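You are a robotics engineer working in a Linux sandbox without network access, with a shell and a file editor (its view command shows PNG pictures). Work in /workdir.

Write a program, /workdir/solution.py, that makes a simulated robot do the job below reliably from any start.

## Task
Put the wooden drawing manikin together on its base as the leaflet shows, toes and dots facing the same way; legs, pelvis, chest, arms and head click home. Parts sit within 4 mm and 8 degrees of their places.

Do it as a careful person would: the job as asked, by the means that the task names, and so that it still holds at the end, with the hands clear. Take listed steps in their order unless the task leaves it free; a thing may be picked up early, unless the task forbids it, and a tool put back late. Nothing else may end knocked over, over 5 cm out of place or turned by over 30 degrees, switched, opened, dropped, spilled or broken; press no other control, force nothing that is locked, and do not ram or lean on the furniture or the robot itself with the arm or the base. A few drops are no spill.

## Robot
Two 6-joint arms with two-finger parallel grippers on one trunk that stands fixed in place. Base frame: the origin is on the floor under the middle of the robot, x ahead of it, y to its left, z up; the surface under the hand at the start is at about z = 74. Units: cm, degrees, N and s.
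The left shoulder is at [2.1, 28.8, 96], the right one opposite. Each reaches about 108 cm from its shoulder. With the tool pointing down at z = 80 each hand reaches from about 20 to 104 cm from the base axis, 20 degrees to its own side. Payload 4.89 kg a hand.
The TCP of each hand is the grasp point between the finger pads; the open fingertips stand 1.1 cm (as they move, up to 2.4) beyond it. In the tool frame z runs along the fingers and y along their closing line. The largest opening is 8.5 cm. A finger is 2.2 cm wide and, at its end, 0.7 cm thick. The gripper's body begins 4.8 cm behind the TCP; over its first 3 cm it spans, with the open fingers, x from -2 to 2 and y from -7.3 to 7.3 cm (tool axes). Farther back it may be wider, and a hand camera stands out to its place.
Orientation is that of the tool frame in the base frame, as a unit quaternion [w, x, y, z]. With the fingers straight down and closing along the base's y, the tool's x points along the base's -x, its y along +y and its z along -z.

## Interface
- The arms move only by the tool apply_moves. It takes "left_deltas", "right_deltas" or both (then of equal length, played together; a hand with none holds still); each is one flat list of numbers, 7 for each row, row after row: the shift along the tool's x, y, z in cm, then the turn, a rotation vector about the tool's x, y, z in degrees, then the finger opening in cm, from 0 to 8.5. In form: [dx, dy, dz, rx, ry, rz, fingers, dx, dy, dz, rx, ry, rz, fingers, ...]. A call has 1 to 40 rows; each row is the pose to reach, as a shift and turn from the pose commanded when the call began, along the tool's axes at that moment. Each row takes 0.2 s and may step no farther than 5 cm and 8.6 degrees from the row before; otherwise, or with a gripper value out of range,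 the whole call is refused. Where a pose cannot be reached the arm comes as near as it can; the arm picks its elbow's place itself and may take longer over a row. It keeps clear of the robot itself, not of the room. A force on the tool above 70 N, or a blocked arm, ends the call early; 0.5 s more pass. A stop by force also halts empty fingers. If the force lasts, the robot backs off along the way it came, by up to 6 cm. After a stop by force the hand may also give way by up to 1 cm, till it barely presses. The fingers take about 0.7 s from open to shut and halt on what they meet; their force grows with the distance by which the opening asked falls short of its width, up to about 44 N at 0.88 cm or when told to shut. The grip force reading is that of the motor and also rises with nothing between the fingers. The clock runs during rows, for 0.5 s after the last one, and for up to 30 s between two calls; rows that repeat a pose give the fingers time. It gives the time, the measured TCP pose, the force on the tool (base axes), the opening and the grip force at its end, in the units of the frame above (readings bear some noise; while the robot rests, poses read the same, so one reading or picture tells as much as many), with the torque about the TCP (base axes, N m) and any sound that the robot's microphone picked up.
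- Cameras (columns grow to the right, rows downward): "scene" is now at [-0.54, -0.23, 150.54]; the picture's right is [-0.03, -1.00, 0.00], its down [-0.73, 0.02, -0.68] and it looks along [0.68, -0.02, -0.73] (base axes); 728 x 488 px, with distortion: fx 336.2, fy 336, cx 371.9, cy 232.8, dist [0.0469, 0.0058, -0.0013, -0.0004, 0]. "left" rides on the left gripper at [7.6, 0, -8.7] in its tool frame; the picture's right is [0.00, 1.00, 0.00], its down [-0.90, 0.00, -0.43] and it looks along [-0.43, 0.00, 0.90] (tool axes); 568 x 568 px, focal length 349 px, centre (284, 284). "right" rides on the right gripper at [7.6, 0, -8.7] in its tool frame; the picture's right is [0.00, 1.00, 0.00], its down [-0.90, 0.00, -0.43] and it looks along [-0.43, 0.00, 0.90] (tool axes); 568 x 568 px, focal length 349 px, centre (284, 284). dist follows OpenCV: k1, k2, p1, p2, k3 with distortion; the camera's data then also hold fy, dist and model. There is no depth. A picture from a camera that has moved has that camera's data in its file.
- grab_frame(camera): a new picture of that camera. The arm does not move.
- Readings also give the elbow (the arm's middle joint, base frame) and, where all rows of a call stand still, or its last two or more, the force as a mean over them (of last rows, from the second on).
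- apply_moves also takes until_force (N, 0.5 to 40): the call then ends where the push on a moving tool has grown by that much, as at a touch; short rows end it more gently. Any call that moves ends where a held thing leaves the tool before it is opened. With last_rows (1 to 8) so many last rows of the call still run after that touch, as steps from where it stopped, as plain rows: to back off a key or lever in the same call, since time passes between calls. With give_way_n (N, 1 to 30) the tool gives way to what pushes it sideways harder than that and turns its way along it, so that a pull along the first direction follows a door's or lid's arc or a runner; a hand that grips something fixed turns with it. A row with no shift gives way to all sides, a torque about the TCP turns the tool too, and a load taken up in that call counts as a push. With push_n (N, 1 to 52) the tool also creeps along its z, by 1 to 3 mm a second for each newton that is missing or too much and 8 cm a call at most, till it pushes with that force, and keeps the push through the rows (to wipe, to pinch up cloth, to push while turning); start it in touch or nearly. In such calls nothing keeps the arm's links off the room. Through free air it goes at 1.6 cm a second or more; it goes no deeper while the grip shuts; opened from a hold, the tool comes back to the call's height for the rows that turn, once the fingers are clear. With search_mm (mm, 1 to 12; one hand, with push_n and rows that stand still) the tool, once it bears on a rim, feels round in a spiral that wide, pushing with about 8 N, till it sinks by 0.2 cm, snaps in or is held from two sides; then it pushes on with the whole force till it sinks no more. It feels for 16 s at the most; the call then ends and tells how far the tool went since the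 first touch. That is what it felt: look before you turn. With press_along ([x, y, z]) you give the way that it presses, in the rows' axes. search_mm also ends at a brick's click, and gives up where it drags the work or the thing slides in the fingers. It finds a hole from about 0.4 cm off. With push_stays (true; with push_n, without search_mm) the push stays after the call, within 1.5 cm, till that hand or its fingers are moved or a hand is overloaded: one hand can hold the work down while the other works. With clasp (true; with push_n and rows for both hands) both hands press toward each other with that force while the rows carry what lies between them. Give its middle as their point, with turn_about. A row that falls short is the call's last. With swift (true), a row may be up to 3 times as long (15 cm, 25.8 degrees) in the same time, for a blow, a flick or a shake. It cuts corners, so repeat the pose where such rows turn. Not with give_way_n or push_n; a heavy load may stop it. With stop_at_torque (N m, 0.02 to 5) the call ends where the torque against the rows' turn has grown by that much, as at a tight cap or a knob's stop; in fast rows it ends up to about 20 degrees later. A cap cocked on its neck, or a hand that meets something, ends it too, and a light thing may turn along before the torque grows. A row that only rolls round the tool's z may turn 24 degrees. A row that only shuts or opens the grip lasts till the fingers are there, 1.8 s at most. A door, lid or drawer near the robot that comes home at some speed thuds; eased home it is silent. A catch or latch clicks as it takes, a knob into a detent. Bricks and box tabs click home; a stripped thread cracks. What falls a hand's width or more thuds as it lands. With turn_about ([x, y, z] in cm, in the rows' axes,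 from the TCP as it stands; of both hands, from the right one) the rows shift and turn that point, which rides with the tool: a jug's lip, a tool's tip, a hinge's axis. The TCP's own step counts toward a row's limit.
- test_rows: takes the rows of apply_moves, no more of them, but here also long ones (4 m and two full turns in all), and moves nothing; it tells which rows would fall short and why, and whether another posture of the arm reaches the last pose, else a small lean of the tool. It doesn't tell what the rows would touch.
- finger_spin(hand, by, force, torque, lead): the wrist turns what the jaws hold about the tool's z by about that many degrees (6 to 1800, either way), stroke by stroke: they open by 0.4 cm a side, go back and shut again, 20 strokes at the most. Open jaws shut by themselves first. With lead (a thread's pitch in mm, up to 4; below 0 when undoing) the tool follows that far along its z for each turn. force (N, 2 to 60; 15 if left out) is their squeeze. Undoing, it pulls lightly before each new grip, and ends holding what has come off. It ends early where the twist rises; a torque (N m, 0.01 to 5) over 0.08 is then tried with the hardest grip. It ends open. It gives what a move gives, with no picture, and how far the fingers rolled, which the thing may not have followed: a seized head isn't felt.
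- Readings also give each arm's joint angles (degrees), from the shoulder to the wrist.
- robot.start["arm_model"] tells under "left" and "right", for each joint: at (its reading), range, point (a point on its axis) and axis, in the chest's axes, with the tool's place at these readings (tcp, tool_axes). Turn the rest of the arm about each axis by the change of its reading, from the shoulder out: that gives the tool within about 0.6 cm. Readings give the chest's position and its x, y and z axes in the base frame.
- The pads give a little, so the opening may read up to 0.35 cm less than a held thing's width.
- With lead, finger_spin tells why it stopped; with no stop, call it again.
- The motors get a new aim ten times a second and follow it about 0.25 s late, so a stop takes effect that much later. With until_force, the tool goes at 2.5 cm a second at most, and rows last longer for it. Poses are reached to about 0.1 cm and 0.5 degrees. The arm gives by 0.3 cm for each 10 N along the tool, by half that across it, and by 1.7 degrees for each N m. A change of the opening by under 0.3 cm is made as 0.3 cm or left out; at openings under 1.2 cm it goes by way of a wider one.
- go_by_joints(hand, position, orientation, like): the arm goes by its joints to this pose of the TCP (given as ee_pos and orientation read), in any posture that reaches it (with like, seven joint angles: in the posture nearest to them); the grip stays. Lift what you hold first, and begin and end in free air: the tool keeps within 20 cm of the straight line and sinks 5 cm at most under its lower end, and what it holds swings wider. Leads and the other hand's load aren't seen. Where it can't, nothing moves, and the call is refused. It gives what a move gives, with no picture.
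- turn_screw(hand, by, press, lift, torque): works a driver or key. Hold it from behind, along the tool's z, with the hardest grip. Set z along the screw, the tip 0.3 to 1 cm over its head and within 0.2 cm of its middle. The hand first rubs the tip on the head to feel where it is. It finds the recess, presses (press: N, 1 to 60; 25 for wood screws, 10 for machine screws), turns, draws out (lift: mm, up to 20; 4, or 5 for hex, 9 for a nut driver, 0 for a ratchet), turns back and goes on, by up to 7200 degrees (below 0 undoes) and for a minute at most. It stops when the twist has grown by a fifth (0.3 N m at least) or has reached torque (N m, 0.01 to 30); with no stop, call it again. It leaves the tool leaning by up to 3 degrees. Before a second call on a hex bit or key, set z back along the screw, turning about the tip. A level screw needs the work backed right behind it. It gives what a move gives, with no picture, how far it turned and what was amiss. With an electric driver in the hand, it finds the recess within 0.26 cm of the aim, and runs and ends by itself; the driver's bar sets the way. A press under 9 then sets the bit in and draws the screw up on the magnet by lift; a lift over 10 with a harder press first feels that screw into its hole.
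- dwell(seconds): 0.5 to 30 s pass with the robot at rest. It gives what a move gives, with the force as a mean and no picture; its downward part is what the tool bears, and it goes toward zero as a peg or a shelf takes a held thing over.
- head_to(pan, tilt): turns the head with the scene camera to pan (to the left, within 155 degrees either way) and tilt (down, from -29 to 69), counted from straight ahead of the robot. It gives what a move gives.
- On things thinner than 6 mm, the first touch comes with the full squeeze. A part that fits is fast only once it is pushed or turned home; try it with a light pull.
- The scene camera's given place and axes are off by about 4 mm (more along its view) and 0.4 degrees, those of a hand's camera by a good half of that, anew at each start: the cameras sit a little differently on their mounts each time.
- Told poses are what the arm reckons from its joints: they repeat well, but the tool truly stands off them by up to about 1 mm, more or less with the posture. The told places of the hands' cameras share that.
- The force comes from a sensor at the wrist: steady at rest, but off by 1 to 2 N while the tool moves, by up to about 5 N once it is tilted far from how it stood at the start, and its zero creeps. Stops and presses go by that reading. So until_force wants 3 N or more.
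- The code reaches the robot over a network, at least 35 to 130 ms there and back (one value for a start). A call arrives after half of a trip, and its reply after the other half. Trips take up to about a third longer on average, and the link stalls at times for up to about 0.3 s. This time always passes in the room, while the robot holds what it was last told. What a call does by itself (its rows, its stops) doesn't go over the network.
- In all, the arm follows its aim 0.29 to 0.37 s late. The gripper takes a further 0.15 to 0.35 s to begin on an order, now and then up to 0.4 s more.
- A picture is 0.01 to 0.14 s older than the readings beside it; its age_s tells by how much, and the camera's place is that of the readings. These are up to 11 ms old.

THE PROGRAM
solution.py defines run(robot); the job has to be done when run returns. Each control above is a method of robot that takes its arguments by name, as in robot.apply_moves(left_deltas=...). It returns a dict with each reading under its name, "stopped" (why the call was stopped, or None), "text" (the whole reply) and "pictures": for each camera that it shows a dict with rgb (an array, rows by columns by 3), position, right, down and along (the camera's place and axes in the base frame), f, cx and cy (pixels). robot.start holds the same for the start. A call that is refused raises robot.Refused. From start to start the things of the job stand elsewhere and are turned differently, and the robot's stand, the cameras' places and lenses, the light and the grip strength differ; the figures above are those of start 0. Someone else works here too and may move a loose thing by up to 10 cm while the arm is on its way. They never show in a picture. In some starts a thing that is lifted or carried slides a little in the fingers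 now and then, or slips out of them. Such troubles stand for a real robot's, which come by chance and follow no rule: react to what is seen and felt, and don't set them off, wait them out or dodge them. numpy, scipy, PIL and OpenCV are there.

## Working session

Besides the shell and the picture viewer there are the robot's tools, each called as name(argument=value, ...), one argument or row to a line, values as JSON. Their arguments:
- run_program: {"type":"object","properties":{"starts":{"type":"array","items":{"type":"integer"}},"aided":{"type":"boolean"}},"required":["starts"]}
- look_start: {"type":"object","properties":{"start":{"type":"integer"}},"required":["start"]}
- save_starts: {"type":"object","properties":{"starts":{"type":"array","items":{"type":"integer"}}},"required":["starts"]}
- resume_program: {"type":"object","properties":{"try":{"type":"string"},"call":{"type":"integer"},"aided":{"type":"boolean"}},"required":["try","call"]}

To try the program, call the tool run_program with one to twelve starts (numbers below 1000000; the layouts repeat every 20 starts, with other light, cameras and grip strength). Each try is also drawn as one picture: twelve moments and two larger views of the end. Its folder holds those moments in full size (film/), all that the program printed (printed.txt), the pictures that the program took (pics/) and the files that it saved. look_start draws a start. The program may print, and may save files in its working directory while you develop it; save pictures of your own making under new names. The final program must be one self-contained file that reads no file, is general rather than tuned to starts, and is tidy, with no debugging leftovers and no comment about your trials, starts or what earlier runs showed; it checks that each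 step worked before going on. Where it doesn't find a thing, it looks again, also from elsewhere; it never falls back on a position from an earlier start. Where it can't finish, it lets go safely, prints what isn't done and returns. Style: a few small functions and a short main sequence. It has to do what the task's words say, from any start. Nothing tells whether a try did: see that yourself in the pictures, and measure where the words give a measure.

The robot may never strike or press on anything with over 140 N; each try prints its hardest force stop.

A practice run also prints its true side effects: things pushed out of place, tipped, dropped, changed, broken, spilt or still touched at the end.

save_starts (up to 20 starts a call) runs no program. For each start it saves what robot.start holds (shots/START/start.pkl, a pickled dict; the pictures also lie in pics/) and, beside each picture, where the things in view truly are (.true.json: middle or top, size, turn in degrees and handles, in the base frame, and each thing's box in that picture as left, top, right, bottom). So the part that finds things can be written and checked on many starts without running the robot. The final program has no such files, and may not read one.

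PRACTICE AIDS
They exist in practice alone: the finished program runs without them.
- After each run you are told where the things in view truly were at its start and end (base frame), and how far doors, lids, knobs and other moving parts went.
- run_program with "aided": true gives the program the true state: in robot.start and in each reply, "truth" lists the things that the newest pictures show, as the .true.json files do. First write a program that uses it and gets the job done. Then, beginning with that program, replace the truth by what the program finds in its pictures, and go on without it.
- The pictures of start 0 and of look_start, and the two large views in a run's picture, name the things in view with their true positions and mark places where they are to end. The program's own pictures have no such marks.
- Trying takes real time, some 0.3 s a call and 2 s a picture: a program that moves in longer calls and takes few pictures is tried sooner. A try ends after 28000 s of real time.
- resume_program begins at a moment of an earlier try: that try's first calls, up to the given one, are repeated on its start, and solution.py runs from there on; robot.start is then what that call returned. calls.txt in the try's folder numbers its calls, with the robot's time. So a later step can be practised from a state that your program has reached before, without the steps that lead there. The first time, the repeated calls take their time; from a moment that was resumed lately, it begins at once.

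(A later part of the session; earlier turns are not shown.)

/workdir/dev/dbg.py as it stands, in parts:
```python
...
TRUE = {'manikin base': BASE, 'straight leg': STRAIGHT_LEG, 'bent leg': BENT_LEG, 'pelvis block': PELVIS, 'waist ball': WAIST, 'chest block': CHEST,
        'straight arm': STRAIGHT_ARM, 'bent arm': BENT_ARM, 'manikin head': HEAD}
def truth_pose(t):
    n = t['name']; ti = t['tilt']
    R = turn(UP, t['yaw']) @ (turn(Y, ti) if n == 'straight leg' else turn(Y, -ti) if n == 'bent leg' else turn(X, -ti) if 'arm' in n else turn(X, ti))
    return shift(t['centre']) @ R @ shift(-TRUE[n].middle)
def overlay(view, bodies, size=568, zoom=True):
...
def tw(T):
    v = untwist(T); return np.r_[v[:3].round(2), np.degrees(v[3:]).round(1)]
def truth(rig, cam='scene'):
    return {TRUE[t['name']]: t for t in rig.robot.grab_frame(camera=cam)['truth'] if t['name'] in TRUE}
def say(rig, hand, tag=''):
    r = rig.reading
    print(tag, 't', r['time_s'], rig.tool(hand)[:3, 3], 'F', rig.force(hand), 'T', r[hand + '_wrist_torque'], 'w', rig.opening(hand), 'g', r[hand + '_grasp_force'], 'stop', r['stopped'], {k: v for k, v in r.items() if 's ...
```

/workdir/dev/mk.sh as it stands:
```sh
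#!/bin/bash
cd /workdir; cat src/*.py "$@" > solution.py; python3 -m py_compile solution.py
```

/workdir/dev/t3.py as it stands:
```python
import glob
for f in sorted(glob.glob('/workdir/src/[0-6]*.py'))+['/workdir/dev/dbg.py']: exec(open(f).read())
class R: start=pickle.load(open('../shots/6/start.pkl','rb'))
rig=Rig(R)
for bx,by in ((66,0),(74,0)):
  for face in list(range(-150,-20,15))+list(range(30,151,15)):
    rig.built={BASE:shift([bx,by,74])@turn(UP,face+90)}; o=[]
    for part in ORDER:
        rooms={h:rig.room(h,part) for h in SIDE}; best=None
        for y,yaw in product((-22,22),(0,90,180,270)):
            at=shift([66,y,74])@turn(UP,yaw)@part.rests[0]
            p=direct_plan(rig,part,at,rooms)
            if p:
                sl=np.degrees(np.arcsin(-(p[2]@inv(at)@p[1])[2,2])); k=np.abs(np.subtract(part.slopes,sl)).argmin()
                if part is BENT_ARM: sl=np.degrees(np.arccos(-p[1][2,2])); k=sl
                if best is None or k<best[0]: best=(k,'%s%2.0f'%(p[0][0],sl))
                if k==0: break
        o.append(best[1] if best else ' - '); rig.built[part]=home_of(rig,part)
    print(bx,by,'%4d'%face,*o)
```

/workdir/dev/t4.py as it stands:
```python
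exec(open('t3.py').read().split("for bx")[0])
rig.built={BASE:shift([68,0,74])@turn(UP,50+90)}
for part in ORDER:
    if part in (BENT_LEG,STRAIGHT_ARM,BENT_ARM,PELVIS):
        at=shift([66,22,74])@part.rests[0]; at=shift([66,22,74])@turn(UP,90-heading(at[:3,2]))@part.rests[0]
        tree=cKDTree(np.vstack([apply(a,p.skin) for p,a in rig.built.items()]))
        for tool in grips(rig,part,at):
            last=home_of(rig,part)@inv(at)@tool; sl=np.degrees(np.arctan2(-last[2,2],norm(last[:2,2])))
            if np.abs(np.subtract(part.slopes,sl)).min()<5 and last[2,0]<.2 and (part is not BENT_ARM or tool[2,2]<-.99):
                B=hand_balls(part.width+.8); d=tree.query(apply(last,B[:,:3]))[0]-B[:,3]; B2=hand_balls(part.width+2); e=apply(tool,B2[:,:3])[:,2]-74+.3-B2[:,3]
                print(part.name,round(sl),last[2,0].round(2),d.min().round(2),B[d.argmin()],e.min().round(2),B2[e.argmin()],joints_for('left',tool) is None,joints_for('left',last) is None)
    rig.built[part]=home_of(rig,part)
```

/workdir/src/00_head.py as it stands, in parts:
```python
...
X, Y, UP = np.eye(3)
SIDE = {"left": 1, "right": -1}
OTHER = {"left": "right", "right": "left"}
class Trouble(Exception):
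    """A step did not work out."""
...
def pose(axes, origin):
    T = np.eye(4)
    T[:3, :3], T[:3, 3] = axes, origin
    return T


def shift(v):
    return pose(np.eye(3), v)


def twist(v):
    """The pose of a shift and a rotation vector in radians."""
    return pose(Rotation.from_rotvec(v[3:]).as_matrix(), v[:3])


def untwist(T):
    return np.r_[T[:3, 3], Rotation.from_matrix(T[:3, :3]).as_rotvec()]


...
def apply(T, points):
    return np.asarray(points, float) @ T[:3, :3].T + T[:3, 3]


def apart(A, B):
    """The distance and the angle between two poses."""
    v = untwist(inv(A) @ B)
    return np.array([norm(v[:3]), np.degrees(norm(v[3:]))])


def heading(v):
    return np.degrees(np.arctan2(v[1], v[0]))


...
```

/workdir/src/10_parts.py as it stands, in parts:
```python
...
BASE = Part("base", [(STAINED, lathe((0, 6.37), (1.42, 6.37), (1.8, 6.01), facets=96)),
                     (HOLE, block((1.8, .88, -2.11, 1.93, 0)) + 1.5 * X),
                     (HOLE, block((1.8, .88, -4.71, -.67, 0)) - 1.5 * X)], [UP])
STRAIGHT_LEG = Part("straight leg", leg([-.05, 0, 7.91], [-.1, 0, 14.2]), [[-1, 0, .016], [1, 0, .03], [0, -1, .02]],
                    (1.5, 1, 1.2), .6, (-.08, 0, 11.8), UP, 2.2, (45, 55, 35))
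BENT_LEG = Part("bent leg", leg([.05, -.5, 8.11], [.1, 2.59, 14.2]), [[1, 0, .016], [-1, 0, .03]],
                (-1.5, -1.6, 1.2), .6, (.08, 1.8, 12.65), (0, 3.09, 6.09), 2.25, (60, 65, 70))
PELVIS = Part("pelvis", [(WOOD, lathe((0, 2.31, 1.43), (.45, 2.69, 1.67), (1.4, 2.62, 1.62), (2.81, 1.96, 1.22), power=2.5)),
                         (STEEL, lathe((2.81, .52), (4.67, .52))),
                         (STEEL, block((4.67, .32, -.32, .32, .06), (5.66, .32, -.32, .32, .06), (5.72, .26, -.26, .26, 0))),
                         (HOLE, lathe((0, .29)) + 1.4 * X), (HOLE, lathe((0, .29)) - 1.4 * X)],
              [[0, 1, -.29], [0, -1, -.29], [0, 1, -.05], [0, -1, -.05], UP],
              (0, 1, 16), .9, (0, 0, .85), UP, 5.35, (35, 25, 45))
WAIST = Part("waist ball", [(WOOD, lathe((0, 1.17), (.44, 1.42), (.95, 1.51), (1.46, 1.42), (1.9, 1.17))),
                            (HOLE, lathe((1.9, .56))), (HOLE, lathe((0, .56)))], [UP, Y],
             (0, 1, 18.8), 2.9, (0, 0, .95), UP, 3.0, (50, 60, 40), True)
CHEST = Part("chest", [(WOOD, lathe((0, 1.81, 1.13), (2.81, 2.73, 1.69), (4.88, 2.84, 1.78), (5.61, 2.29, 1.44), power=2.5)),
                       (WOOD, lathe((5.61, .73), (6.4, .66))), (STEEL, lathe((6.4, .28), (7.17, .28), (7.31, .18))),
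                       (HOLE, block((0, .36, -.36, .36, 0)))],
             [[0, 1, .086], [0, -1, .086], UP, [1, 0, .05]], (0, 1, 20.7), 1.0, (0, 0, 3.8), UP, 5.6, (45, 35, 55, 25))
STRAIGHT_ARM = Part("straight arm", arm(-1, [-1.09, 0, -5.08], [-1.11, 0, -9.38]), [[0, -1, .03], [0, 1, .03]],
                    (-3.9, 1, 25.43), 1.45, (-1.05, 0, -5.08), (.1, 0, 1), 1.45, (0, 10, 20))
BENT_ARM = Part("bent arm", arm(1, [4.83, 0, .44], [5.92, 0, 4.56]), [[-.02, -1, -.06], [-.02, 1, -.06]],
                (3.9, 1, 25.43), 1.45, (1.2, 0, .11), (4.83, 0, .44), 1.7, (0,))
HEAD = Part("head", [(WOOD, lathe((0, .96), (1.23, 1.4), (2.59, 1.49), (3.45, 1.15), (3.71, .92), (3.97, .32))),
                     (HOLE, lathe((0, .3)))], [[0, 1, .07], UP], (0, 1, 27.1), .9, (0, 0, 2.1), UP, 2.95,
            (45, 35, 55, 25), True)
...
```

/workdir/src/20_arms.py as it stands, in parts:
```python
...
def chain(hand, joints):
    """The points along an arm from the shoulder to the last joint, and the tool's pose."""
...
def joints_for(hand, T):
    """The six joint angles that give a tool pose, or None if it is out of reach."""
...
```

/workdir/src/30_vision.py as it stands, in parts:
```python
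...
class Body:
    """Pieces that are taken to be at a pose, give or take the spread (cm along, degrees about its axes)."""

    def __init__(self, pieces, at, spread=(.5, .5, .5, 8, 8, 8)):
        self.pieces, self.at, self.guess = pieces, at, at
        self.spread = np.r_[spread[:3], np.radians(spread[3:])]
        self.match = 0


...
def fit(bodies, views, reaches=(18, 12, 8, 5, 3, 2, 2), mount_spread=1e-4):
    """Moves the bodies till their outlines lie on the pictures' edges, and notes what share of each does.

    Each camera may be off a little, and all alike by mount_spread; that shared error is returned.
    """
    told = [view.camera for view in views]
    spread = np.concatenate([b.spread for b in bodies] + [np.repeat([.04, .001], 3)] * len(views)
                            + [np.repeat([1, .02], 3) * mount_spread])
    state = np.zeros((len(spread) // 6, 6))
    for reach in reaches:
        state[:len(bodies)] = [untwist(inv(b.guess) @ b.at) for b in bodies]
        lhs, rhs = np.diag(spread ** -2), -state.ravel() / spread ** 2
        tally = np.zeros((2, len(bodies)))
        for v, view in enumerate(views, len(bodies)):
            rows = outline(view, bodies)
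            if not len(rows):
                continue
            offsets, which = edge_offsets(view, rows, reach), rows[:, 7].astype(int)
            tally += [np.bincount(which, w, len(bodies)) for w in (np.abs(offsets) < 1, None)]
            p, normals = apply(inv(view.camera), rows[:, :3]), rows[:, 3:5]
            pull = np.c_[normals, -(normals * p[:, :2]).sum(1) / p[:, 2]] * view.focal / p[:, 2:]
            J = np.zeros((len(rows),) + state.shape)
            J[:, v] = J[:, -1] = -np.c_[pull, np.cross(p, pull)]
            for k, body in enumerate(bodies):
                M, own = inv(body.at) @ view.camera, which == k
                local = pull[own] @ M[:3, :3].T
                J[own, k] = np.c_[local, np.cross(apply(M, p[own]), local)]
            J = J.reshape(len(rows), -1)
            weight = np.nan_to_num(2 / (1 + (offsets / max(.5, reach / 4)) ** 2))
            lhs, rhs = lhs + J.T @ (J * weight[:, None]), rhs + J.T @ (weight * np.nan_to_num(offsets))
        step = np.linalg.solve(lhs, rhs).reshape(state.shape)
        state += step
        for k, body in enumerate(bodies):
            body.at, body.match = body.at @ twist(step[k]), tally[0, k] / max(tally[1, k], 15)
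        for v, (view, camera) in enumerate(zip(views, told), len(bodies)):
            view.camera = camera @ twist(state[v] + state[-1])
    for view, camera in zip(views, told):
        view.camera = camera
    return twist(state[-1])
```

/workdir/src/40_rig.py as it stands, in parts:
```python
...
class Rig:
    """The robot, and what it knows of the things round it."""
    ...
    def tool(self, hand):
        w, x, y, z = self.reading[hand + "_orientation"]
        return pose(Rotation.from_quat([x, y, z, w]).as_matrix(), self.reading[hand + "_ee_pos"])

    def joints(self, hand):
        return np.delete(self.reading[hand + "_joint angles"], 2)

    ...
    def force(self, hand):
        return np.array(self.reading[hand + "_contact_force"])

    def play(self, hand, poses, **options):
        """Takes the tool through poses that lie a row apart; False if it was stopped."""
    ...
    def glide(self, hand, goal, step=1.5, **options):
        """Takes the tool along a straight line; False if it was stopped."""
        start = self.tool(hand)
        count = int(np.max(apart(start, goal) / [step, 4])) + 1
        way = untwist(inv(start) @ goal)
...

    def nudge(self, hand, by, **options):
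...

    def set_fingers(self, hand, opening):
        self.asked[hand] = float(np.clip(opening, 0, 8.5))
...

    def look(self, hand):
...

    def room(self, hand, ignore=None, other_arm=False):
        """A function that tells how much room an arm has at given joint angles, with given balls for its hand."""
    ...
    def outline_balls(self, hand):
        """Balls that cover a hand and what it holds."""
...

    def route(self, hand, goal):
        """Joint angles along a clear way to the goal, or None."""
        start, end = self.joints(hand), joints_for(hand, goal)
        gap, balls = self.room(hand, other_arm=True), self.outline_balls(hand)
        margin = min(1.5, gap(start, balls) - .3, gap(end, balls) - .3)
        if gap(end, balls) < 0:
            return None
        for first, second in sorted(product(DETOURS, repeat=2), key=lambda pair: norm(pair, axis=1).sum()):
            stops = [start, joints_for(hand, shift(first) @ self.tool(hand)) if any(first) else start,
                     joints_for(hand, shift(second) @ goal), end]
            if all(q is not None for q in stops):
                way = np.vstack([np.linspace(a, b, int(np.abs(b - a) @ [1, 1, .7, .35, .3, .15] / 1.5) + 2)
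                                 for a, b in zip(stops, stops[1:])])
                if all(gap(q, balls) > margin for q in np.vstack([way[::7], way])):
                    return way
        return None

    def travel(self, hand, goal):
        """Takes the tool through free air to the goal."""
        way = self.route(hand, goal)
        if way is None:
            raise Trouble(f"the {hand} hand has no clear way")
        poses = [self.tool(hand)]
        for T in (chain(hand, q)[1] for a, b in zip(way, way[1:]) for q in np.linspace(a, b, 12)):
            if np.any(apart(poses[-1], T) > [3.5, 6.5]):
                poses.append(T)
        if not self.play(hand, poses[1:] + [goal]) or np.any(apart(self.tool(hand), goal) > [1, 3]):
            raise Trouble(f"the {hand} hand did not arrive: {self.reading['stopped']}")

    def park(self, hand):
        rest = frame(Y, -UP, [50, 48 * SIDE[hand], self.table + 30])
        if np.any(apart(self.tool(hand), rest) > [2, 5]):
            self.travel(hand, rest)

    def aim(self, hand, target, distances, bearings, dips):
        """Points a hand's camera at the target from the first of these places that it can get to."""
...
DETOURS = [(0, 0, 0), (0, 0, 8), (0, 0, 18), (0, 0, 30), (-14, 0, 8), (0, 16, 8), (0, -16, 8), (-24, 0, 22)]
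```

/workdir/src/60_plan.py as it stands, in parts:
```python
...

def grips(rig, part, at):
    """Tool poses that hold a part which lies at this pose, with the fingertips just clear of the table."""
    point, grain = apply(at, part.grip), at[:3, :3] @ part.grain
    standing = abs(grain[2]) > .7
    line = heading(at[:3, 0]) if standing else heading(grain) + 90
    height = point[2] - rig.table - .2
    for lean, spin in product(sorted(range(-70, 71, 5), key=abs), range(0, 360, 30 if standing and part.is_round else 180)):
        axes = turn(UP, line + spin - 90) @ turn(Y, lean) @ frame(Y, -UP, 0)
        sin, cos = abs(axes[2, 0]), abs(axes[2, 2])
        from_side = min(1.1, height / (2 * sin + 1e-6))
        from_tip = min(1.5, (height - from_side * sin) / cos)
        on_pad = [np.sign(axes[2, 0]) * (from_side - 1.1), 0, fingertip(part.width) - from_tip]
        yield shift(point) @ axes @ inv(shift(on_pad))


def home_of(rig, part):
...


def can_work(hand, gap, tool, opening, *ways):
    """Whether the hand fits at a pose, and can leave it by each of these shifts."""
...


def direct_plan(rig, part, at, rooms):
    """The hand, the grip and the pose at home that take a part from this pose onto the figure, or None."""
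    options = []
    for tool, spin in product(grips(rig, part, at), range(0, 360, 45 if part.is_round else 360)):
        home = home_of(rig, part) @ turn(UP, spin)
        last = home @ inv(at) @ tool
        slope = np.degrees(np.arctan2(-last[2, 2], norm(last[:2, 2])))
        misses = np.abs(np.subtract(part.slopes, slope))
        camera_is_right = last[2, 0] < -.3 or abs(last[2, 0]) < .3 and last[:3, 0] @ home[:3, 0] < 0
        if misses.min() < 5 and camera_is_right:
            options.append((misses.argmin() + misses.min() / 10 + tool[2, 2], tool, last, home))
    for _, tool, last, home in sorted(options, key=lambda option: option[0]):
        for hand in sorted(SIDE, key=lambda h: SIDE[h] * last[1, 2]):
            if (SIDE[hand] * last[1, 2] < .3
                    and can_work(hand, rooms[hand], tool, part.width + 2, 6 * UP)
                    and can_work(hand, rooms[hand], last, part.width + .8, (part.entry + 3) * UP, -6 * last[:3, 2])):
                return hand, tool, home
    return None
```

```bash
cd /workdir; head -c 2600 runs/006_start2/printed.txt; cat runs/006_start2/calls.txt | cut -c1-200
```

```text
over t 3.7 [71.69  4.3  79.86] F [-0.1 -0.2 -0.2] T [0.04, -0.02, 0.0] w 8.52 g 0.1 stop None {}
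touch t 5.9 [71.69  4.34 76.88] F [-0.3 -1.   2.1] T [0.15, 0.01, 0.01] w 8.52 g 0.2 stop stopped in row 4 (left hand): the force on the tool changed by as much as was asked; the commanded pose now lies on the row's line, as far along as the tool got {}
time_s: 5.9
left_ee_pos: [71.69, 4.34, 76.88]
left_orientation: [0.0, 0.0, 1.0, 0.0]
left_contact_force: [-0.3, -1.0, 2.1]
left_wrist_torque: [0.15, 0.01, 0.01]
left_gripper_width: 8.52
left_grasp_force: 0.2
left_joint angles: [19.6, 49.7, 0.0, 75.3, 124.9, 90.0, 19.6]
left_elbow: [36.29, 30.5, 123.49]
right_ee_pos: [64.02, -29.06, 104.68]
right_orientation: [-0.001, 0.0, 1.0, 0.0]
right_contact_force: [-0.5, -0.2, -1.0]
right_wrist_torque: [0.03, -0.09, 0.0]
right_gripper_width: 8.52
right_grasp_force: 0.0
right_joint angles: [-0.5, 13.2, 0.0, 89.3, 102.4, 90.0, -0.4]
right_elbow: [15.7, -41.39, 137.41]
left joints allow a turn about the tool's z of: [190.0, -150.0]
chest position: [-0.01, 0.0, 95.99]
chest axes: [[1.0, 0.0, 0.0], [0.0, 1.0, 0.0], [0.0, 0.0, 1.0]]
head pan, tilt: [4.1, 45.7]
stopped in row 4 (left hand): the force on the tool changed by as much as was asked; the commanded pose now lies on the row's line, as far along as the tool got dict_keys(['stopped', 'text', 'time_s', 'left_ee_pos', 'left_orientation', 'left_contact_force', 'left_wrist_torque', 'left_gripper_width', 'left_grasp_force', 'left_joint angles', 'left_elbow', 'right_ee_pos', 'right_orientation', 'right_contact_force', 'right_wrist_torque', 'right_gripper_width', 'right_grasp_force', 'right_joint angles', 'right_elbow', "left joints allow a turn about the tool's z of", 'chest position', 'chest axes', 'head pan, tilt', 'stopped in row 4 (left hand)', 'truth', 'pictures'])
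turn t 13.2 [71.7   4.31 76.84] F [-1.4 -0.2  9.1] T [0.1, 0.08, 0.2] w 8.6 g 1.4 stop None {}
time_s: 13.2
left_ee_pos: [71.7, 4.31, 76.84]
left_orientation: [0.002, 0.766, 0.643, 0.002]
left_contact_force: [-1.4, -0.2, 9.1]
left_mean force: [-1.44, -0.78, 8.51]
left_wrist_torque: [0.1, 0.08, 0.2]
left_gripper_width: 8.6
left_grasp_force: 1.4
left_joint angles: [19.7, 49.7, 0.0, 75.4, 125.4, 90.1, -80.2]
left_elbow: [36.29, 30.39, 123.5]
right_ee_pos: [64.0, -29.05, 104.69]
right_orientation: [-0.001, 0.0, 1.0, 0.0]
right_contact_force: [-0.7, -0.1, -0.8]
right_mean force: [-0.63, -0.21, -0.8]
right_wrist_torque: [0.03, -0.11, 0.0]
right_gripper_width: 8.52
right_grasp_force: 0.0
right_joint angles: [-0.5, 13.2, 0.0, 89.3, 102.4, 90.0, -0.4]
right_elbow: [15.7,1 3.7 s apply_moves
2 5.9 s apply_moves
3 11.3 s apply_moves
4 13.2 s apply_moves
5 13.3 s grab_frame
6 16.6 s apply_moves
7 16.6 s grab_frame
8 18.3 s apply_moves
9 18.4 s grab_frame
10 20.5 s apply_moves
11 25.3 s apply_moves
12 27.6 s apply_moves
13 29.4 s apply_moves
14 29.5 s grab_frame
15 33.6 s apply_moves
16 33.6 s grab_frame
17 35.5 s apply_moves
18 38.0 s apply_moves
19 38.1 s grab_frame
```

View /workdir/runs/006_start2/film.png

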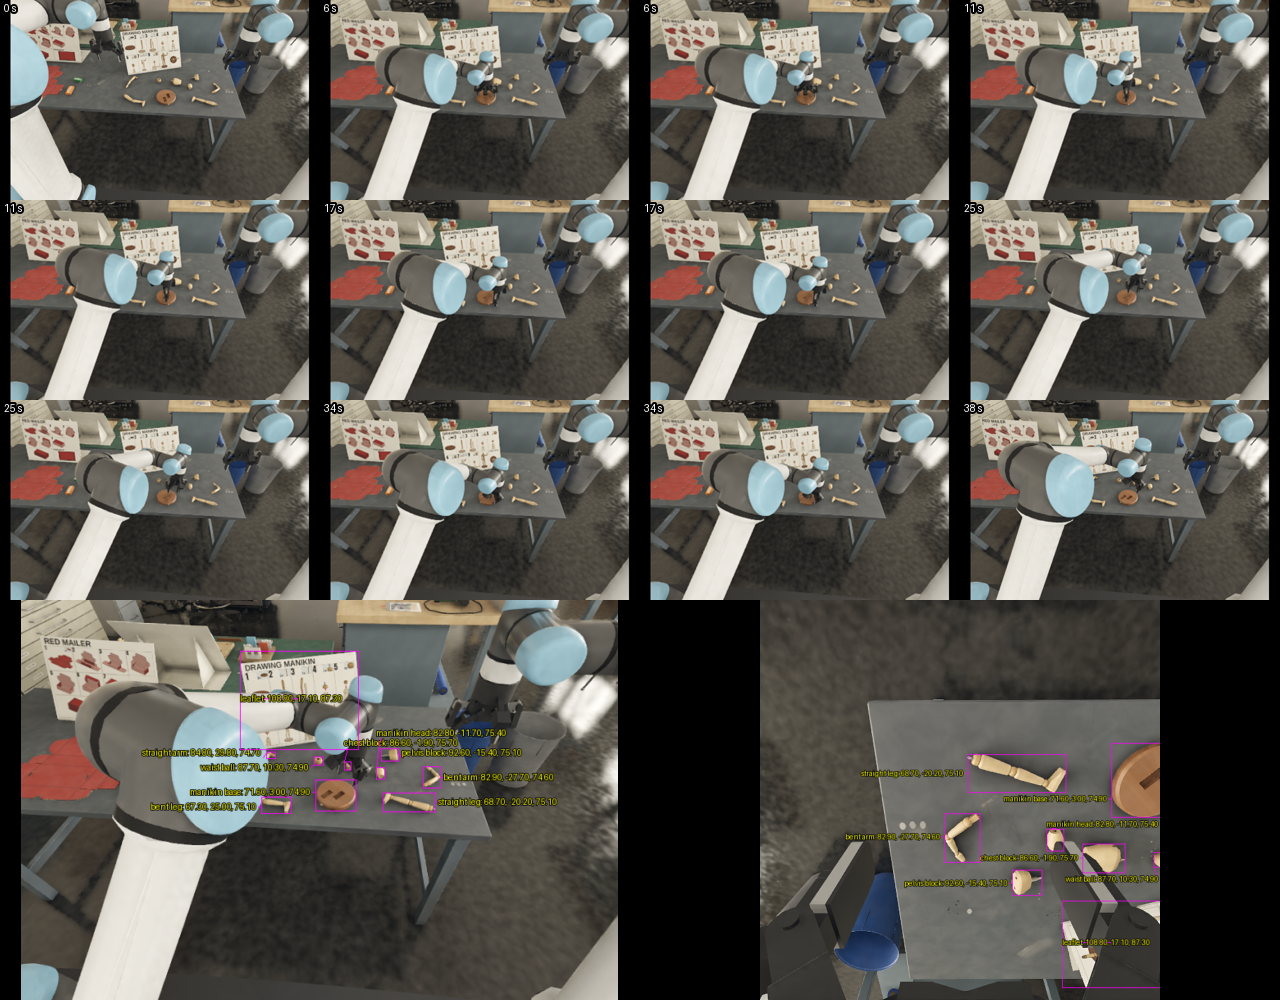

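```bash
cd /workdir; python3 - <<'E'
import re
def sub(f,a,b):
    s=open(f).read(); assert s.count(a)==1,(f,a,s.count(a)); open(f,'w').write(s.replace(a,b))
sub('src/10_parts.py','(.08, 1.8, 12.65), (0, 3.09, 6.09), 2.25, (60, 65, 70))','(.1, 2.3, 14.1), UP, 2.4, (50, 55, 45, 60))')
sub('src/10_parts.py','1.45, (0, 10, 20))','1.45, (25, 35, 15))')
sub('src/30_vision.py','''    """Pieces that are taken to be at a pose, give or take the spread (cm along, degrees about its axes)."""

    def __init__(self, pieces, at, spread=(.5, .5, .5, 8, 8, 8)):
        self.pieces, self.at, self.guess = pieces, at, at
''','''    """A part that is taken to be at a pose, give or take the spread (cm along and degrees about x, y and z)."""

    def __init__(self, part, at, spread=(.5, .5, .5, 8, 8, 8)):
        self.pieces, self.at = part.pieces, at
        self.guess = shift(apply(at, part.middle))
        self.pivot = inv(at) @ self.guess
''')
sub('src/30_vision.py','untwist(inv(b.guess) @ b.at) for','untwist(inv(b.guess) @ b.at @ b.pivot) for')
sub('src/30_vision.py','M, own = inv(body.at) @ view.camera','M, own = inv(body.at @ body.pivot) @ view.camera')
sub('src/30_vision.py','''            body.at, body.match = body.at @ twist(step[k]), tally[0, k] / max(tally[1, k], 15)
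''','''            body.at = body.at @ body.pivot @ twist(step[k]) @ inv(body.pivot)
            body.match = tally[0, k] / max(tally[1, k], 15)
''')
sub('src/30_vision.py','np.repeat([.04, .001], 3)','np.repeat([.05, .001], 3)')
E
cat > dev/sub.py <<'E'
def sub(f,a,b):
    f='/workdir/src/'+f if not f.startswith('/') else f
    import glob; f=glob.glob(f+'*')[0]
    s=open(f).read(); assert s.count(a)==1,(f,a,s.count(a)); open(f,'w').write(s.replace(a,b))
E
cd dev; python3 t4.py; time python3 t3.py
```

```text
bent leg 41 -0.76 0.57 [ 0.55  -2.15  -0.088  0.58 ] 0.71 [-0.8    2.56   1.871  0.36 ] False False
bent leg 46 -0.7 0.6 [ 0.55  -2.15  -0.088  0.58 ] 0.7 [-0.8    2.56   1.871  0.36 ] False False
bent leg 51 -0.63 0.64 [ 0.55  -2.15  -0.088  0.58 ] 0.69 [-0.8    2.56   1.871  0.36 ] False False
bent leg 56 -0.56 0.69 [ 0.55  -2.15  -0.088  0.58 ] 0.67 [-0.8    2.56   1.871  0.36 ] False False
bent leg 61 -0.49 0.75 [ 0.55  -2.15  -0.088  0.58 ] 0.65 [-0.8    2.56   1.871  0.36 ] False False
pelvis 24 -0.91 0.81 [ 0.8   -3.435  1.535  0.36 ] 0.95 [-0.8    4.035  1.199  0.36 ] False False
pelvis 29 -0.88 0.79 [ 0.8   -3.435  1.535  0.36 ] 0.92 [-0.8    4.035  1.199  0.36 ] False False
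pelvis 34 -0.83 0.78 [ 0.8   -3.435  1.535  0.36 ] 0.89 [-0.8    4.035  1.199  0.36 ] False False
pelvis 39 -0.78 0.78 [ 0.8   -3.435  1.535  0.36 ] 0.85 [-0.8    4.035  1.199  0.36 ] False False
pelvis 44 -0.72 0.8 [ 0.8   -3.435  1.535  0.36 ] 0.81 [-0.8    4.035  1.199  0.36 ] False False
pelvis 49 -0.66 0.81 [0.8   3.435 1.535 0.36 ] 0.88 [-0.8    4.035  1.199  0.36 ] False False
bent arm -3 -0.09 1.35 [ 0.8   -1.61   1.463  0.36 ] 0.57 [-0.8    2.21   1.961  0.36 ] False False
bent arm -3 0.09 1.35 [-0.8    1.61   1.463  0.36 ] 0.57 [-0.8    2.21   1.961  0.36 ] False False
bent arm -4 -0.08 1.32 [ 0.8   -1.61   1.463  0.36 ] 0.6 [0.8   2.21  1.961 0.36 ] False False
bent arm -3 0.09 1.36 [-0.8    1.61   2.063  0.36 ] 0.6 [0.8   2.21  1.961 0.36 ] False False
bent arm -3 -0.09 1.36 [ 0.8   -1.61   2.063  0.36 ] 0.6 [-0.8    2.21   1.961  0.36 ] False False
bent arm -4 0.08 1.32 [-0.8    1.61   1.463  0.36 ] 0.6 [-0.8    2.21   1.961  0.36 ] False False
straight arm 12 -0.97 0.88 [-0.55  -1.675  0.776  0.58 ] 0.6 [-0.8    2.085  1.988  0.36 ] False True
straight arm 17 -0.95 0.85 [-0.55  -1.675  0.776  0.58 ] 0.61 [-0.8    2.085  1.988  0.36 ] False False
straight arm 22 -0.92 0.91 [-0.55  -1.675  0.776  0.58 ] 0.63 [-0.8    2.085  1.988  0.36 ] False False
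straight arm 27 -0.89 0.93 [-0.55  -1.675  0.776  0.58 ] 0.64 [-0.8    2.085  1.988  0.36 ] False False
straight arm 32 -0.85 0.92 [-0.55  -1.675  0.776  0.58 ] 0.65 [-0.8    2.085  1.988  0.36 ] False False
straight arm 37 -0.8 0.89 [-0.55  -1.675  0.776  0.58 ] 0.65 [-0.8    2.085  1.988  0.36 ] False False
66 0 -150 l46 r51 l44 l50 l50 r10  -  r44
66 0 -135 l46 r51 l34 l50 l45 r10  -  r44
66 0 -120 l46 r51 l34 r50 l45 r10  -  r44
66 0 -105 l46 r56 l34 l50 l45 r15  -  r44
66 0  -90 r46 r61 l34 r50 l45 r15  -  r44
66 0  -75 r46 l51 l34 l50 l45 r10  -  r44
66 0  -60 r46 l51 l34 l50 l45 r 5  -  r44
66 0  -45 r46 l51 l34 r50 l45 r20  -  r44
66 0  -30 r46 l51 l34 r50 l45  -   -  r44
66 0   30 r46 l51 r34 l50 r45 l30  -  r44
66 0   45 r46 l51 r34 r50 r45 l30  -  r44
66 0   60 r46 l51 r34 l50 r45 l10  -  r44
66 0   75 r56 r51 r34 r50 r45 l10  -  r44
66 0   90 r56 r51 r34 r50 r45 l20  -  r44
66 0  105 l56 r51 r34 l50 r45 l30  -  r44
66 0  120 l46 r51 r34 r50 r45 l30  -  r44
66 0  135 l46 r51 r34 l50 r45 r30  -  r44
66 0  150 l46 r51 r44 l50 r50 r30  -  r44
74 0 -150 l46 r51  -  l50  -  r 0  -  r44
74 0 -135 l46 r51 l49 l50  -  r 5  -  r44
74 0 -120 l46  -  l34 r50 l45 r 5  -  r44
74 0 -105 l46  -  l34 l50 l45 r 0  -  r44
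74 0  -90 r46  -  l34 r50 l45 r15  -  r44
74 0  -75 r46  -  l34 l50 l45  -   -  r44
74 0  -60 r46 l61 l34 l50 l45  -   -  r44
74 0  -45 r46 l51 l34 r50 l45  -   -  r44
74 0  -30 r46 l51 l34 r50 l45  -   -  r44
74 0   30 r46 l51 r34 l50 r45 l35  -  r44
74 0   45 r46 l51 r34 r50 r45 l30  -  r44
74 0   60 r56 l51 r34 l50 r45 l 5  -  r44
74 0   75  -  r51 r34 r50 r45 l 5  -  r44
74 0   90  -  r51 r34 r50 r45 l20  -  r44
74 0  105  -  r51 r34 l50 r45 l 0  -  r44
74 0  120  -  r51 r34 r50 r45 l 0  -  r44
74 0  135 l46 r51 r49 l50  -  r30  -  r44
74 0  150 l46 r51  -  r50  -  r30  -  r44
real	0m27.427s
user	0m27.491s
sys	0m0.090s
```

```bash
cd /workdir; python3 - <<'E'
import sys; sys.path.insert(0,'dev')
from sub import sub
s=open('src/40_rig.py').read()
a=s.index('    def route(self'); b=s.index('    def park(self')
s=s[:a]+'''    def route(self, hand, goal):
        """Tool poses along a clear way to the goal, the closer together the less room there is, or None."""
        start, gap, balls = self.tool(hand), self.room(hand, other_arm=True), self.outline_balls(hand)
        end_gaps = np.array([gap(self.joints(hand), balls), gap(joints_for(hand, goal), balls)])
        if end_gaps[1] < 0:
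            return None
        detours = product(DETOURS + [-9 * start[:3, 2]], DETOURS + [-9 * goal[:3, 2]])
        for first, second in sorted(detours, key=lambda pair: norm(pair, axis=1).sum()):
            stops = [self.joints(hand), joints_for(hand, shift(first) @ start) if any(first) else self.joints(hand),
                     joints_for(hand, shift(second) @ goal), joints_for(hand, goal)]
            if any(q is None for q in stops):
                continue
            poses, pace = [start], .5
            for q in np.vstack([np.linspace(a, b, int(np.abs(b - a).sum() * 4) + 2) for a, b in zip(stops, stops[1:])]):
                if np.abs(q - stops[0]) @ SWEEP < pace:
                    continue
                T, room, stops[0] = chain(hand, q)[1], gap(q, balls), q
                if room < min(2, *(end_gaps - .3 + .2 * norm((T - [start, goal])[:, :3, 3], axis=1))):
                    break
                poses, pace = poses + [T], np.clip(room, .5, 3.5)
            else:
                return poses[1:] + [goal]
        return None

    def travel(self, hand, goal):
        """Takes the tool through free air to the goal."""
        poses = self.route(hand, goal)
        if poses is None:
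            raise Trouble(f"the {hand} hand has no clear way")
        if not self.play(hand, poses) or np.any(apart(self.tool(hand), goal) > [1, 3]):
            raise Trouble(f"the {hand} hand did not arrive: {self.reading['stopped']}")

'''+s[b:]
s+='SWEEP = np.array([1.3, 1.2, .8, .5, .5, .5])\n'
open('src/40_rig.py','w').write(s)
sub('60','''                    and can_work(hand, rooms[hand], last, part.width + .8, (part.entry + 3) * UP, -6 * last[:3, 2])):''',
'''                    and can_work(hand, rooms[hand], last, part.width, (part.entry + HOVER) * UP)
                    and can_work(hand, rooms[hand], last, part.width + .8, -6 * last[:3, 2])):''')
sub('60','def grips(','HOVER = 1.2\n\n\ndef grips(')
E
cd dev; time python3 t3.py
```

```text
66 0 -150 l46 r51 l44 l50 l50 r10 r27 r44
66 0 -135 l46 r51 l34 l50 l45 r10 r27 r44
66 0 -120 l46 r51 l34 r50 l45 r10 r27 r44
66 0 -105 l46 r56 l34 l50 l45 r15 r27 r44
66 0  -90 r46 r61 l34 r50 l45 r15 r27 r44
66 0  -75 r46 l51 l34 l50 l45 r10 r27 r44
66 0  -60 r46 l51 l34 l50 l45 r 5 r27 r44
66 0  -45 r46 l51 l34 r50 l45 r20 r27 r44
66 0  -30 r46 l51 l34 r50 l45  -  r37 r44
66 0   30 r46 l51 r34 l50 r45 l30  -  r44
66 0   45 r46 l51 r34 r50 r45 l30 l27 r44
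66 0   60 r46 l51 r34 l50 r45 l10 l27 r44
66 0   75 r56 r51 r34 r50 r45 l10 l27 r44
66 0   90 r56 r51 r34 r50 r45 l20 l27 r44
66 0  105 l56 r51 r34 l50 r45 l30 l27 r44
66 0  120 l46 r51 r34 r50 r45 l30 l27 r44
66 0  135 l46 r51 r34 l50 r45 r30 l27 r44
66 0  150 l46 r51 r44 l50 r50 r30 l27 r44
74 0 -150 l46 r51  -  l50  -  r 0 r27 r44
74 0 -135 l46 r51 l49 l50  -  r 5 r27 r44
74 0 -120 l46  -  l34 r50 l45 r 5 r27 r44
74 0 -105 l46  -  l34 l50 l45 r 0 r27 r44
74 0  -90 r46  -  l34 r50 l45 r15 r27 r44
74 0  -75 r46  -  l34 l50 l45  -  r27 r44
74 0  -60 r46 l61 l34 l50 l45  -  r27 r44
74 0  -45 r46 l51 l34 r50 l45  -   -  r44
74 0  -30 r46 l51 l34 r50 l45  -   -  r44
74 0   30 r46 l51 r34 l50 r45 l35  -  r44
74 0   45 r46 l51 r34 r50 r45 l30  -  r44
74 0   60 r56 l51 r34 l50 r45 l 5 l27 r44
74 0   75  -  r51 r34 r50 r45 l 5 l27 r44
74 0   90  -  r51 r34 r50 r45 l20 l27 r44
74 0  105  -  r51 r34 l50 r45 l 0 l27 r44
74 0  120  -  r51 r34 r50 r45 l 0 l27 r44
74 0  135 l46 r51 r49 l50  -  r30 l27 r44
74 0  150 l46 r51  -  r50  -  r30 l27 r44
real	0m24.030s
user	0m24.143s
sys	0m0.076s
```

```bash
cd /workdir; sed -i 's/^SWEEP = .*/SWEEP = np.array([1.6, 1.5, 1, .55, .5, .5])/' src/40_rig.py
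cat > src/70_steps.py <<'E'


# ---------------------------------------------------------------- the steps

ALL_ROUND = (0, 30, -30, 60, -60, 90, -90, 120, -120, 150, -150, 180)
LYING = (1, 1, .05, 2, 2, 15)


def calibrate(rig, hand):
    """Measures how a hand's camera sits on its mount, from views round the base."""
    views = []
    for bearing, dip in ((0, 85), (-55, 32), (-150, 45), (70, 70)):
        rig.aim(hand, rig.built[BASE][:3, 3] + UP, (17, 20, 24), np.add(ALL_ROUND, bearing * SIDE[hand]), (dip, dip + 12))
        views.append(rig.look(hand))
    base = Body(BASE, rig.built[BASE], (.5, .5, .3, .01, .01, 5))
    error = fit([base], views, mount_spread=.25)
    debug("calibrate", views, [base], error)
    if base.match < .5:
        raise Trouble("the base is not where it was")
    rig.mount_error[hand] = rig.mount_error[hand] @ error
    rig.built[BASE], rig.table = base.at, base.at[2, 3]


def pick_up(rig, hand, part, tool):
    """Takes a part by the planned grip, after a last look from just above it."""
    grip = inv(rig.loose[part]) @ tool
    rig.set_fingers(hand, part.width + 2)
    rig.travel(hand, shift(4 * UP) @ tool)
    body = Body(part, rig.loose[part], LYING)
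    view = rig.look(hand)
    fit([body], [view])
    debug("before grip", [view], [body])
    if body.match < .5:
        raise Trouble(f"the {part.name} is not where it was")
    rig.loose[part] = body.at
    rig.glide(hand, shift(3 * UP) @ body.at @ grip)
    if not rig.glide(hand, body.at @ grip, step=.5, until_force=5):
        say(rig, hand, "descent stopped")
    rig.set_fingers(hand, 0)
    say(rig, hand, "gripped")
    rig.held[hand] = part, inv(rig.tool(hand)) @ rig.loose.pop(part)
    rig.nudge(hand, 5 * UP, step=.7)
    body = Body(part, rig.tool(hand) @ rig.held[hand][1], (.3, .3, .3, 5, 5, 5))
    view = rig.look(hand)
    fit([body], [view])
    debug("lifted", [view], [body])
    rig.held[hand] = part, inv(rig.tool(hand)) @ body.at


def watch(rig, hand, part, tool):
    """Points the free hand's camera at the joint, from the side of the working hand."""
    joint = apply(home_of(rig, part), part.joint) + part.entry * UP
    across = [heading(tool[:3, 2]) + s * a for a in (90, 110, 70, 130, 50, 150) for s in (1, -1)]
    rig.aim(OTHER[hand], joint, (22, 26, 32), across, (25, 35, 15, 45))


def line_up(rig, hand, spin, height):
    """Brings the held part to this height over its place, by what both cameras show."""
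    part = rig.held[hand][0]
    for _ in range(4):
        held = Body(part, rig.tool(hand) @ rig.held[hand][1], (.3, .3, .3, 5, 5, 5))
        standing = {p: Body(p, at, (.3, .3, .1, 1, 1, 2)) for p, at in rig.built.items()}
        views = [rig.look(h) for h in SIDE]
        fit([held, *standing.values()], views, (8, 5, 3, 3, 2, 2))
        debug("line up", views, [held, *standing.values()])
        rig.built = {p: body.at for p, body in standing.items()}
        rig.held[hand] = part, inv(rig.tool(hand)) @ held.at
        goal = shift(height * UP) @ home_of(rig, part) @ spin
        print("   off", tw(inv(goal) @ held.at))
        if np.all(apart(goal @ shift(part.joint), held.at @ shift(part.joint)) < [.04, .6]):
            return
        rig.glide(hand, goal @ inv(rig.held[hand][1]), step=.3)
E
python3 - <<'E'
import sys; sys.path.insert(0,'dev')
from sub import sub
sub('60','''    return rig.built[BASE] @ part.place
''','''    """Where a part belongs, reckoned from the parts that bear it."""
    bearers = [p for p in BEARERS[part] if p in rig.built] or [BASE]
    origin = np.mean([apply(rig.built[p] @ inv(p.place), part.place[:3, 3]) for p in bearers], 0)
    return pose(rig.built[CHEST if CHEST in bearers else BASE][:3, :3], origin)
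''')
sub('10','''ORDER = [STRAIGHT_LEG, BENT_LEG, PELVIS, WAIST, CHEST, BENT_ARM, STRAIGHT_ARM, HEAD]
''','''BEARERS = {STRAIGHT_LEG: [BASE], BENT_LEG: [BASE], PELVIS: [STRAIGHT_LEG, BENT_LEG], WAIST: [PELVIS],
           CHEST: [PELVIS], BENT_ARM: [CHEST], STRAIGHT_ARM: [CHEST], HEAD: [CHEST]}
ORDER = list(BEARERS)
''')
sub('10','''        self.slopes, self.is_round = slopes, is_round
''','''        self.slopes, self.is_round = slopes, is_round
        self.joint = -1.7 * np.sign(place[0]) * X if "arm" in name else 0 * X
''')
E
cat >> dev/dbg.py <<'E'
LOG = []
def debug(tag, views, bodies, extra=None):
    n = len(LOG)
    print(n, tag, *[f"{[p.name for p in TRUE.values() if p.pieces is b.pieces][0]} m={b.match:.2f} d={tw(inv(b.guess) @ b.at @ b.pivot)}" for b in bodies], '' if extra is None else tw(extra), sep='\n      ' if len(bodies) > 1 else ' ')
    LOG.append(tag)
    pickle.dump(dict(tag=tag, views=[dict(vars(v), rgb=v.rgb.astype(np.uint8)) for v in views], bodies=[([p.name for p in TRUE.values() if p.pieces is b.pieces][0], b.guess @ inv(b.pivot), b.at) for b in bodies]), open(f'd{n:03d}.pkl', 'wb'))
    cv2.imwrite(f'd{n:03d}.jpg', np.hstack([overlay(v, bodies, 500) for v in views])[..., ::-1])
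E
cat > dev/e2.py <<'E'
def run(robot):
    rig = Rig(robot)
    rig.loose = {TRUE[t['name']]: truth_pose(t) for t in robot.start['truth'] if t['name'] in TRUE}
    rig.built[BASE] = rig.loose.pop(BASE)
    for h in SIDE: rig.park(h)
    for h in SIDE:
        calibrate(rig, h); rig.park(h)
    for part in ORDER[:2]:
        rig.loose[part] = truth_pose(truth(rig)[part])
        hand, tool, home = direct_plan(rig, part, rig.loose[part], {h: rig.room(h, part) for h in SIDE})
        spin = inv(home_of(rig, part)) @ home
        pick_up(rig, hand, part, tool)
        rig.travel(hand, shift((part.entry + HOVER) * UP) @ home @ inv(rig.held[hand][1]))
        watch(rig, hand, part, rig.tool(hand))
        line_up(rig, hand, spin, part.entry + .3)
        say(rig, hand, 'lined'); f0 = rig.force(hand)
        z = rig.tool(hand)[:3, 2]; way = -UP - z * z[2]; way /= -way[2]
        rig.nudge(hand, -(part.entry + .6) * UP, step=.1, until_force=5); say(rig, hand, 'touch'); print([l for l in rig.reading['text'].split('\n') if not l.startswith(('left_', 'right_', 'chest'))])
        for f in (10, 20, 30):
            rig.nudge(hand, 1.5 * way, step=.1, until_force=f); say(rig, hand, 'press'); print([l for l in rig.reading['text'].split('\n') if not l.startswith(('left_', 'right_', 'chest'))])
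            held = Body(part, rig.tool(hand) @ rig.held[hand][1], (.3, .3, .3, 5, 5, 5)); base = Body(BASE, rig.built[BASE], (.3, .3, .1, 1, 1, 2))
            views = [rig.look(h) for h in SIDE]; fit([held, base], views); debug('pressed', views, [held, base]); print('   off', tw(inv(base.at @ part.place) @ held.at))
            if 'click' in rig.reading['text']: break
        rig.set_fingers(hand, part.width + .8); say(rig, hand, 'open')
        rig.held.pop(hand); rig.built[part] = home_of(rig, part)
        rig.nudge(hand, -6 * z, step=.6)
        held = Body(part, rig.built[part], (.3, .3, .3, 5, 5, 5)); base = Body(BASE, rig.built[BASE], (.3, .3, .1, 1, 1, 2))
        views = [rig.look(h) for h in SIDE]; fit([held, base], views); debug('left', views, [held, base]); print('   off', tw(inv(base.at @ part.place) @ held.at))
        rig.park(OTHER[hand]); rig.set_fingers(hand, 8.5); rig.park(hand)
E
dev/mk.sh dev/dbg.py dev/e2.py
```

```text
(no output)
```

run_program(
  starts=[5],
  aided=true,
)

```text
start 5: the program ran to its end; ended at 447 s after 143 calls; force stops 0; side effects: none; picture: runs/007_start5/film.png
truly, at the start (base frame, cm): manikin base middle [70.4, -1.5, 74.9], turned 162.0 degrees; waist ball middle [89.0, -18.6, 74.9], turned -89.0 degrees; straight leg middle [59.4, -24.5, 75.1], turned -89.0 degrees; bent leg middle [66.2, 24.2, 75.1], turned -88.0 degrees; pelvis block middle [79.3, -16.0, 75.1], turned 147.0 degrees; chest block middle [87.4, 16.6, 75.7], turned 127.0 degrees; straight arm middle [85.6, 25.8, 74.7], turned -88.0 degrees; bent arm middle [67.3, -22.2, 74.6], turned -88.0 degrees; manikin head middle [86.3, -3.2, 75.4], turned -158.0 degrees
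truly, at the end (base frame, cm): manikin base middle [70.4, -1.6, 74.9], turned 162.0 degrees; waist ball middle [89.0, -18.6, 74.9], turned -89.0 degrees; straight leg middle [69.1, -1.1, 83.0], turned 163.0 degrees; bent leg middle [79.8, -4.8, 75.8], turned 35.0 degrees; pelvis block middle [79.3, -16.0, 75.1], turned 147.0 degrees; chest block middle [87.4, 16.6, 75.7], turned 127.0 degrees; straight arm middle [85.6, 25.8, 74.7], turned -88.0 degrees; bent arm middle [67.3, -22.2, 74.6], turned -88.0 degrees; manikin head middle [86.4, -3.1, 75.4], turned -158.0 degrees; crayon box middle [68.0, 63.5, 74.8], turned 7.0 degrees; red mailer right inner wall middle [68.7, 72.6, 74.1], turned to 0.0 degrees (shut 90.0, open 0.0); nib box middle [79.0, 63.0, 74.8], turned -100.0 degrees; red mailer right front ear middle [61.1, 79.3, 74.1], turned to -0.0 degrees (shut 90.0, open 0.0); red mailer right wall top middle [68.7, 75.5, 74.1], turned to -0.0 degrees (shut 90.0, open 0.0)
truly, parts that move: red mailer right inner wall turns from 90 (shut) to 0 (open) degrees: 0 at the start, 0 to 0 on the way, 0 at the end; red mailer right front ear turns from 90 (shut) to 0 (open) degrees: -0 at the start, -0 to -0 on the way, -0 at the end; red mailer right wall top turns from 90 (shut) to 0 (open) degrees: -0 at the start, -0 to -0 on the way, -0 at the end; red mailer right outer wall turns from 90 (shut) to 0 (open) degrees: -0 at the start, -0 to -0 on the way, -0 at the end
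1 -0.01  0.01 -0.1   0.   -0.1 ]
      straight leg m=0.73 d=[-0.  -0.  -0.   0.   0.1 -1. ]
      
   off [-0.57 -0.03  0.94  0.1   2.4   4.  ]
14
      line up
      bent leg m=0.07 d=[ 0.04 -0.05 -0.06 -0.2  -2.6   4.7 ]
      base m=0.85 d=[-0.01  0.   -0.    0.   -0.1  -0.1 ]
      straight leg m=0.67 d=[-0.01  0.01 -0.05  0.2   0.2   0.5 ]
      
   off [ 0.28  0.32 -1.64  0.5   1.6   5.2 ]
15
      line up
      bent leg m=0.10 d=[ 0.12  0.17  0.03  1.7  -1.8   2.5 ]
      base m=0.96 d=[-0.01  0.01 -0.01  0.1   0.1   0.1 ]
      straight leg m=0.78 d=[-0.04  0.01  0.06 -0.3  -0.2   2.1 ]
      
   off [-0.19 -0.55  0.07 -2.2   1.1   2.6 ]
lined t 388.4 [73.24 -3.58 91.49] F [-0.3  1.2 -0.2] T [-0.17, 0.03, -0.03] w 0.0 g 29.9 stop None {}
touch t 391.9 [73.22 -3.56 90.23] F [0.2 1.5 0.1] T [-0.22, 0.08, -0.05] w 0.0 g 29.8 stop None {}
['time_s: 391.9', "left joints allow a turn about the tool's z of: [180.0, -170.0]", 'head pan, tilt: [-1.8, 45.1]']
press t 396.3 [73.44 -3.59 88.75] F [ 0.3  0.9 -0.6] T [-0.15, 0.05, -0.03] w 0.0 g 29.7 stop None {}
['time_s: 396.3', "left joints allow a turn about the tool's z of: [180.0, -170.0]", 'head pan, tilt: [-1.8, 45.1]']
16
      pressed
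      bent leg m=0.10 d=[  0.25  -0.24  -0.13   4.5    6.9  -15.5 ]
      base m=0.72 d=[ 0.01  0.01 -0.01  0.1  -0.    0.  ]
      
   off [  0.4   -0.23  -1.85  -1.7   -7.7  -15.5 ]
press t 401.0 [73.67 -3.57 87.22] F [0.2 0.3 0.3] T [-0.06, 0.12, 0.02] w 0.0 g 29.6 stop None {}
['time_s: 401.0', "left joints allow a turn about the tool's z of: [180.0, -170.0]", 'head pan, tilt: [-1.8, 45.1]']
17
      pressed
      bent leg m=0.05 d=[-0.03 -0.17  0.11  1.5   4.    0.6 ]
      base m=0.70 d=[ 0.02  0.01 -0.02  0.1  -0.   -0.  ]
      
   off [ 0.09  0.07 -3.18  0.1  -4.    0.6 ]
press t 405.7 [73.9  -3.63 85.67] F [0.6 0.7 0.1] T [-0.11, 0.15, -0.02] w 0.0 g 29.8 stop None {}
['time_s: 405.7', "left joints allow a turn about the tool's z of: [180.0, -170.0]", 'head pan, tilt: [-1.8, 45.1]']
18
      pressed
      bent leg m=0.06 d=[ -0.46  -0.02   0.05  -2.     1.3  -11.7 ]
      base m=0.72 d=[ 0.02  0.01 -0.02  0.1   0.   -0.  ]
      
   off [ -0.21   0.4   -4.81   2.6   -0.4  -11.8 ]
open t 408.2 [73.9  -3.63 85.68] F [ 0.4  0.7 -0.1] T [-0.1, 0.11, -0.02] w 3.19 g 0.1 stop None {}
19
      left
      bent leg m=0.11 d=[ 0.37  0.52 -0.1   2.4   1.9  -8.2 ]
      base m=0.72 d=[-0.    0.   -0.01  0.   -0.   -0.1 ]
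      
   off [ 0.11 -0.85 -0.07 -1.6  -2.6  -8.2 ]
```

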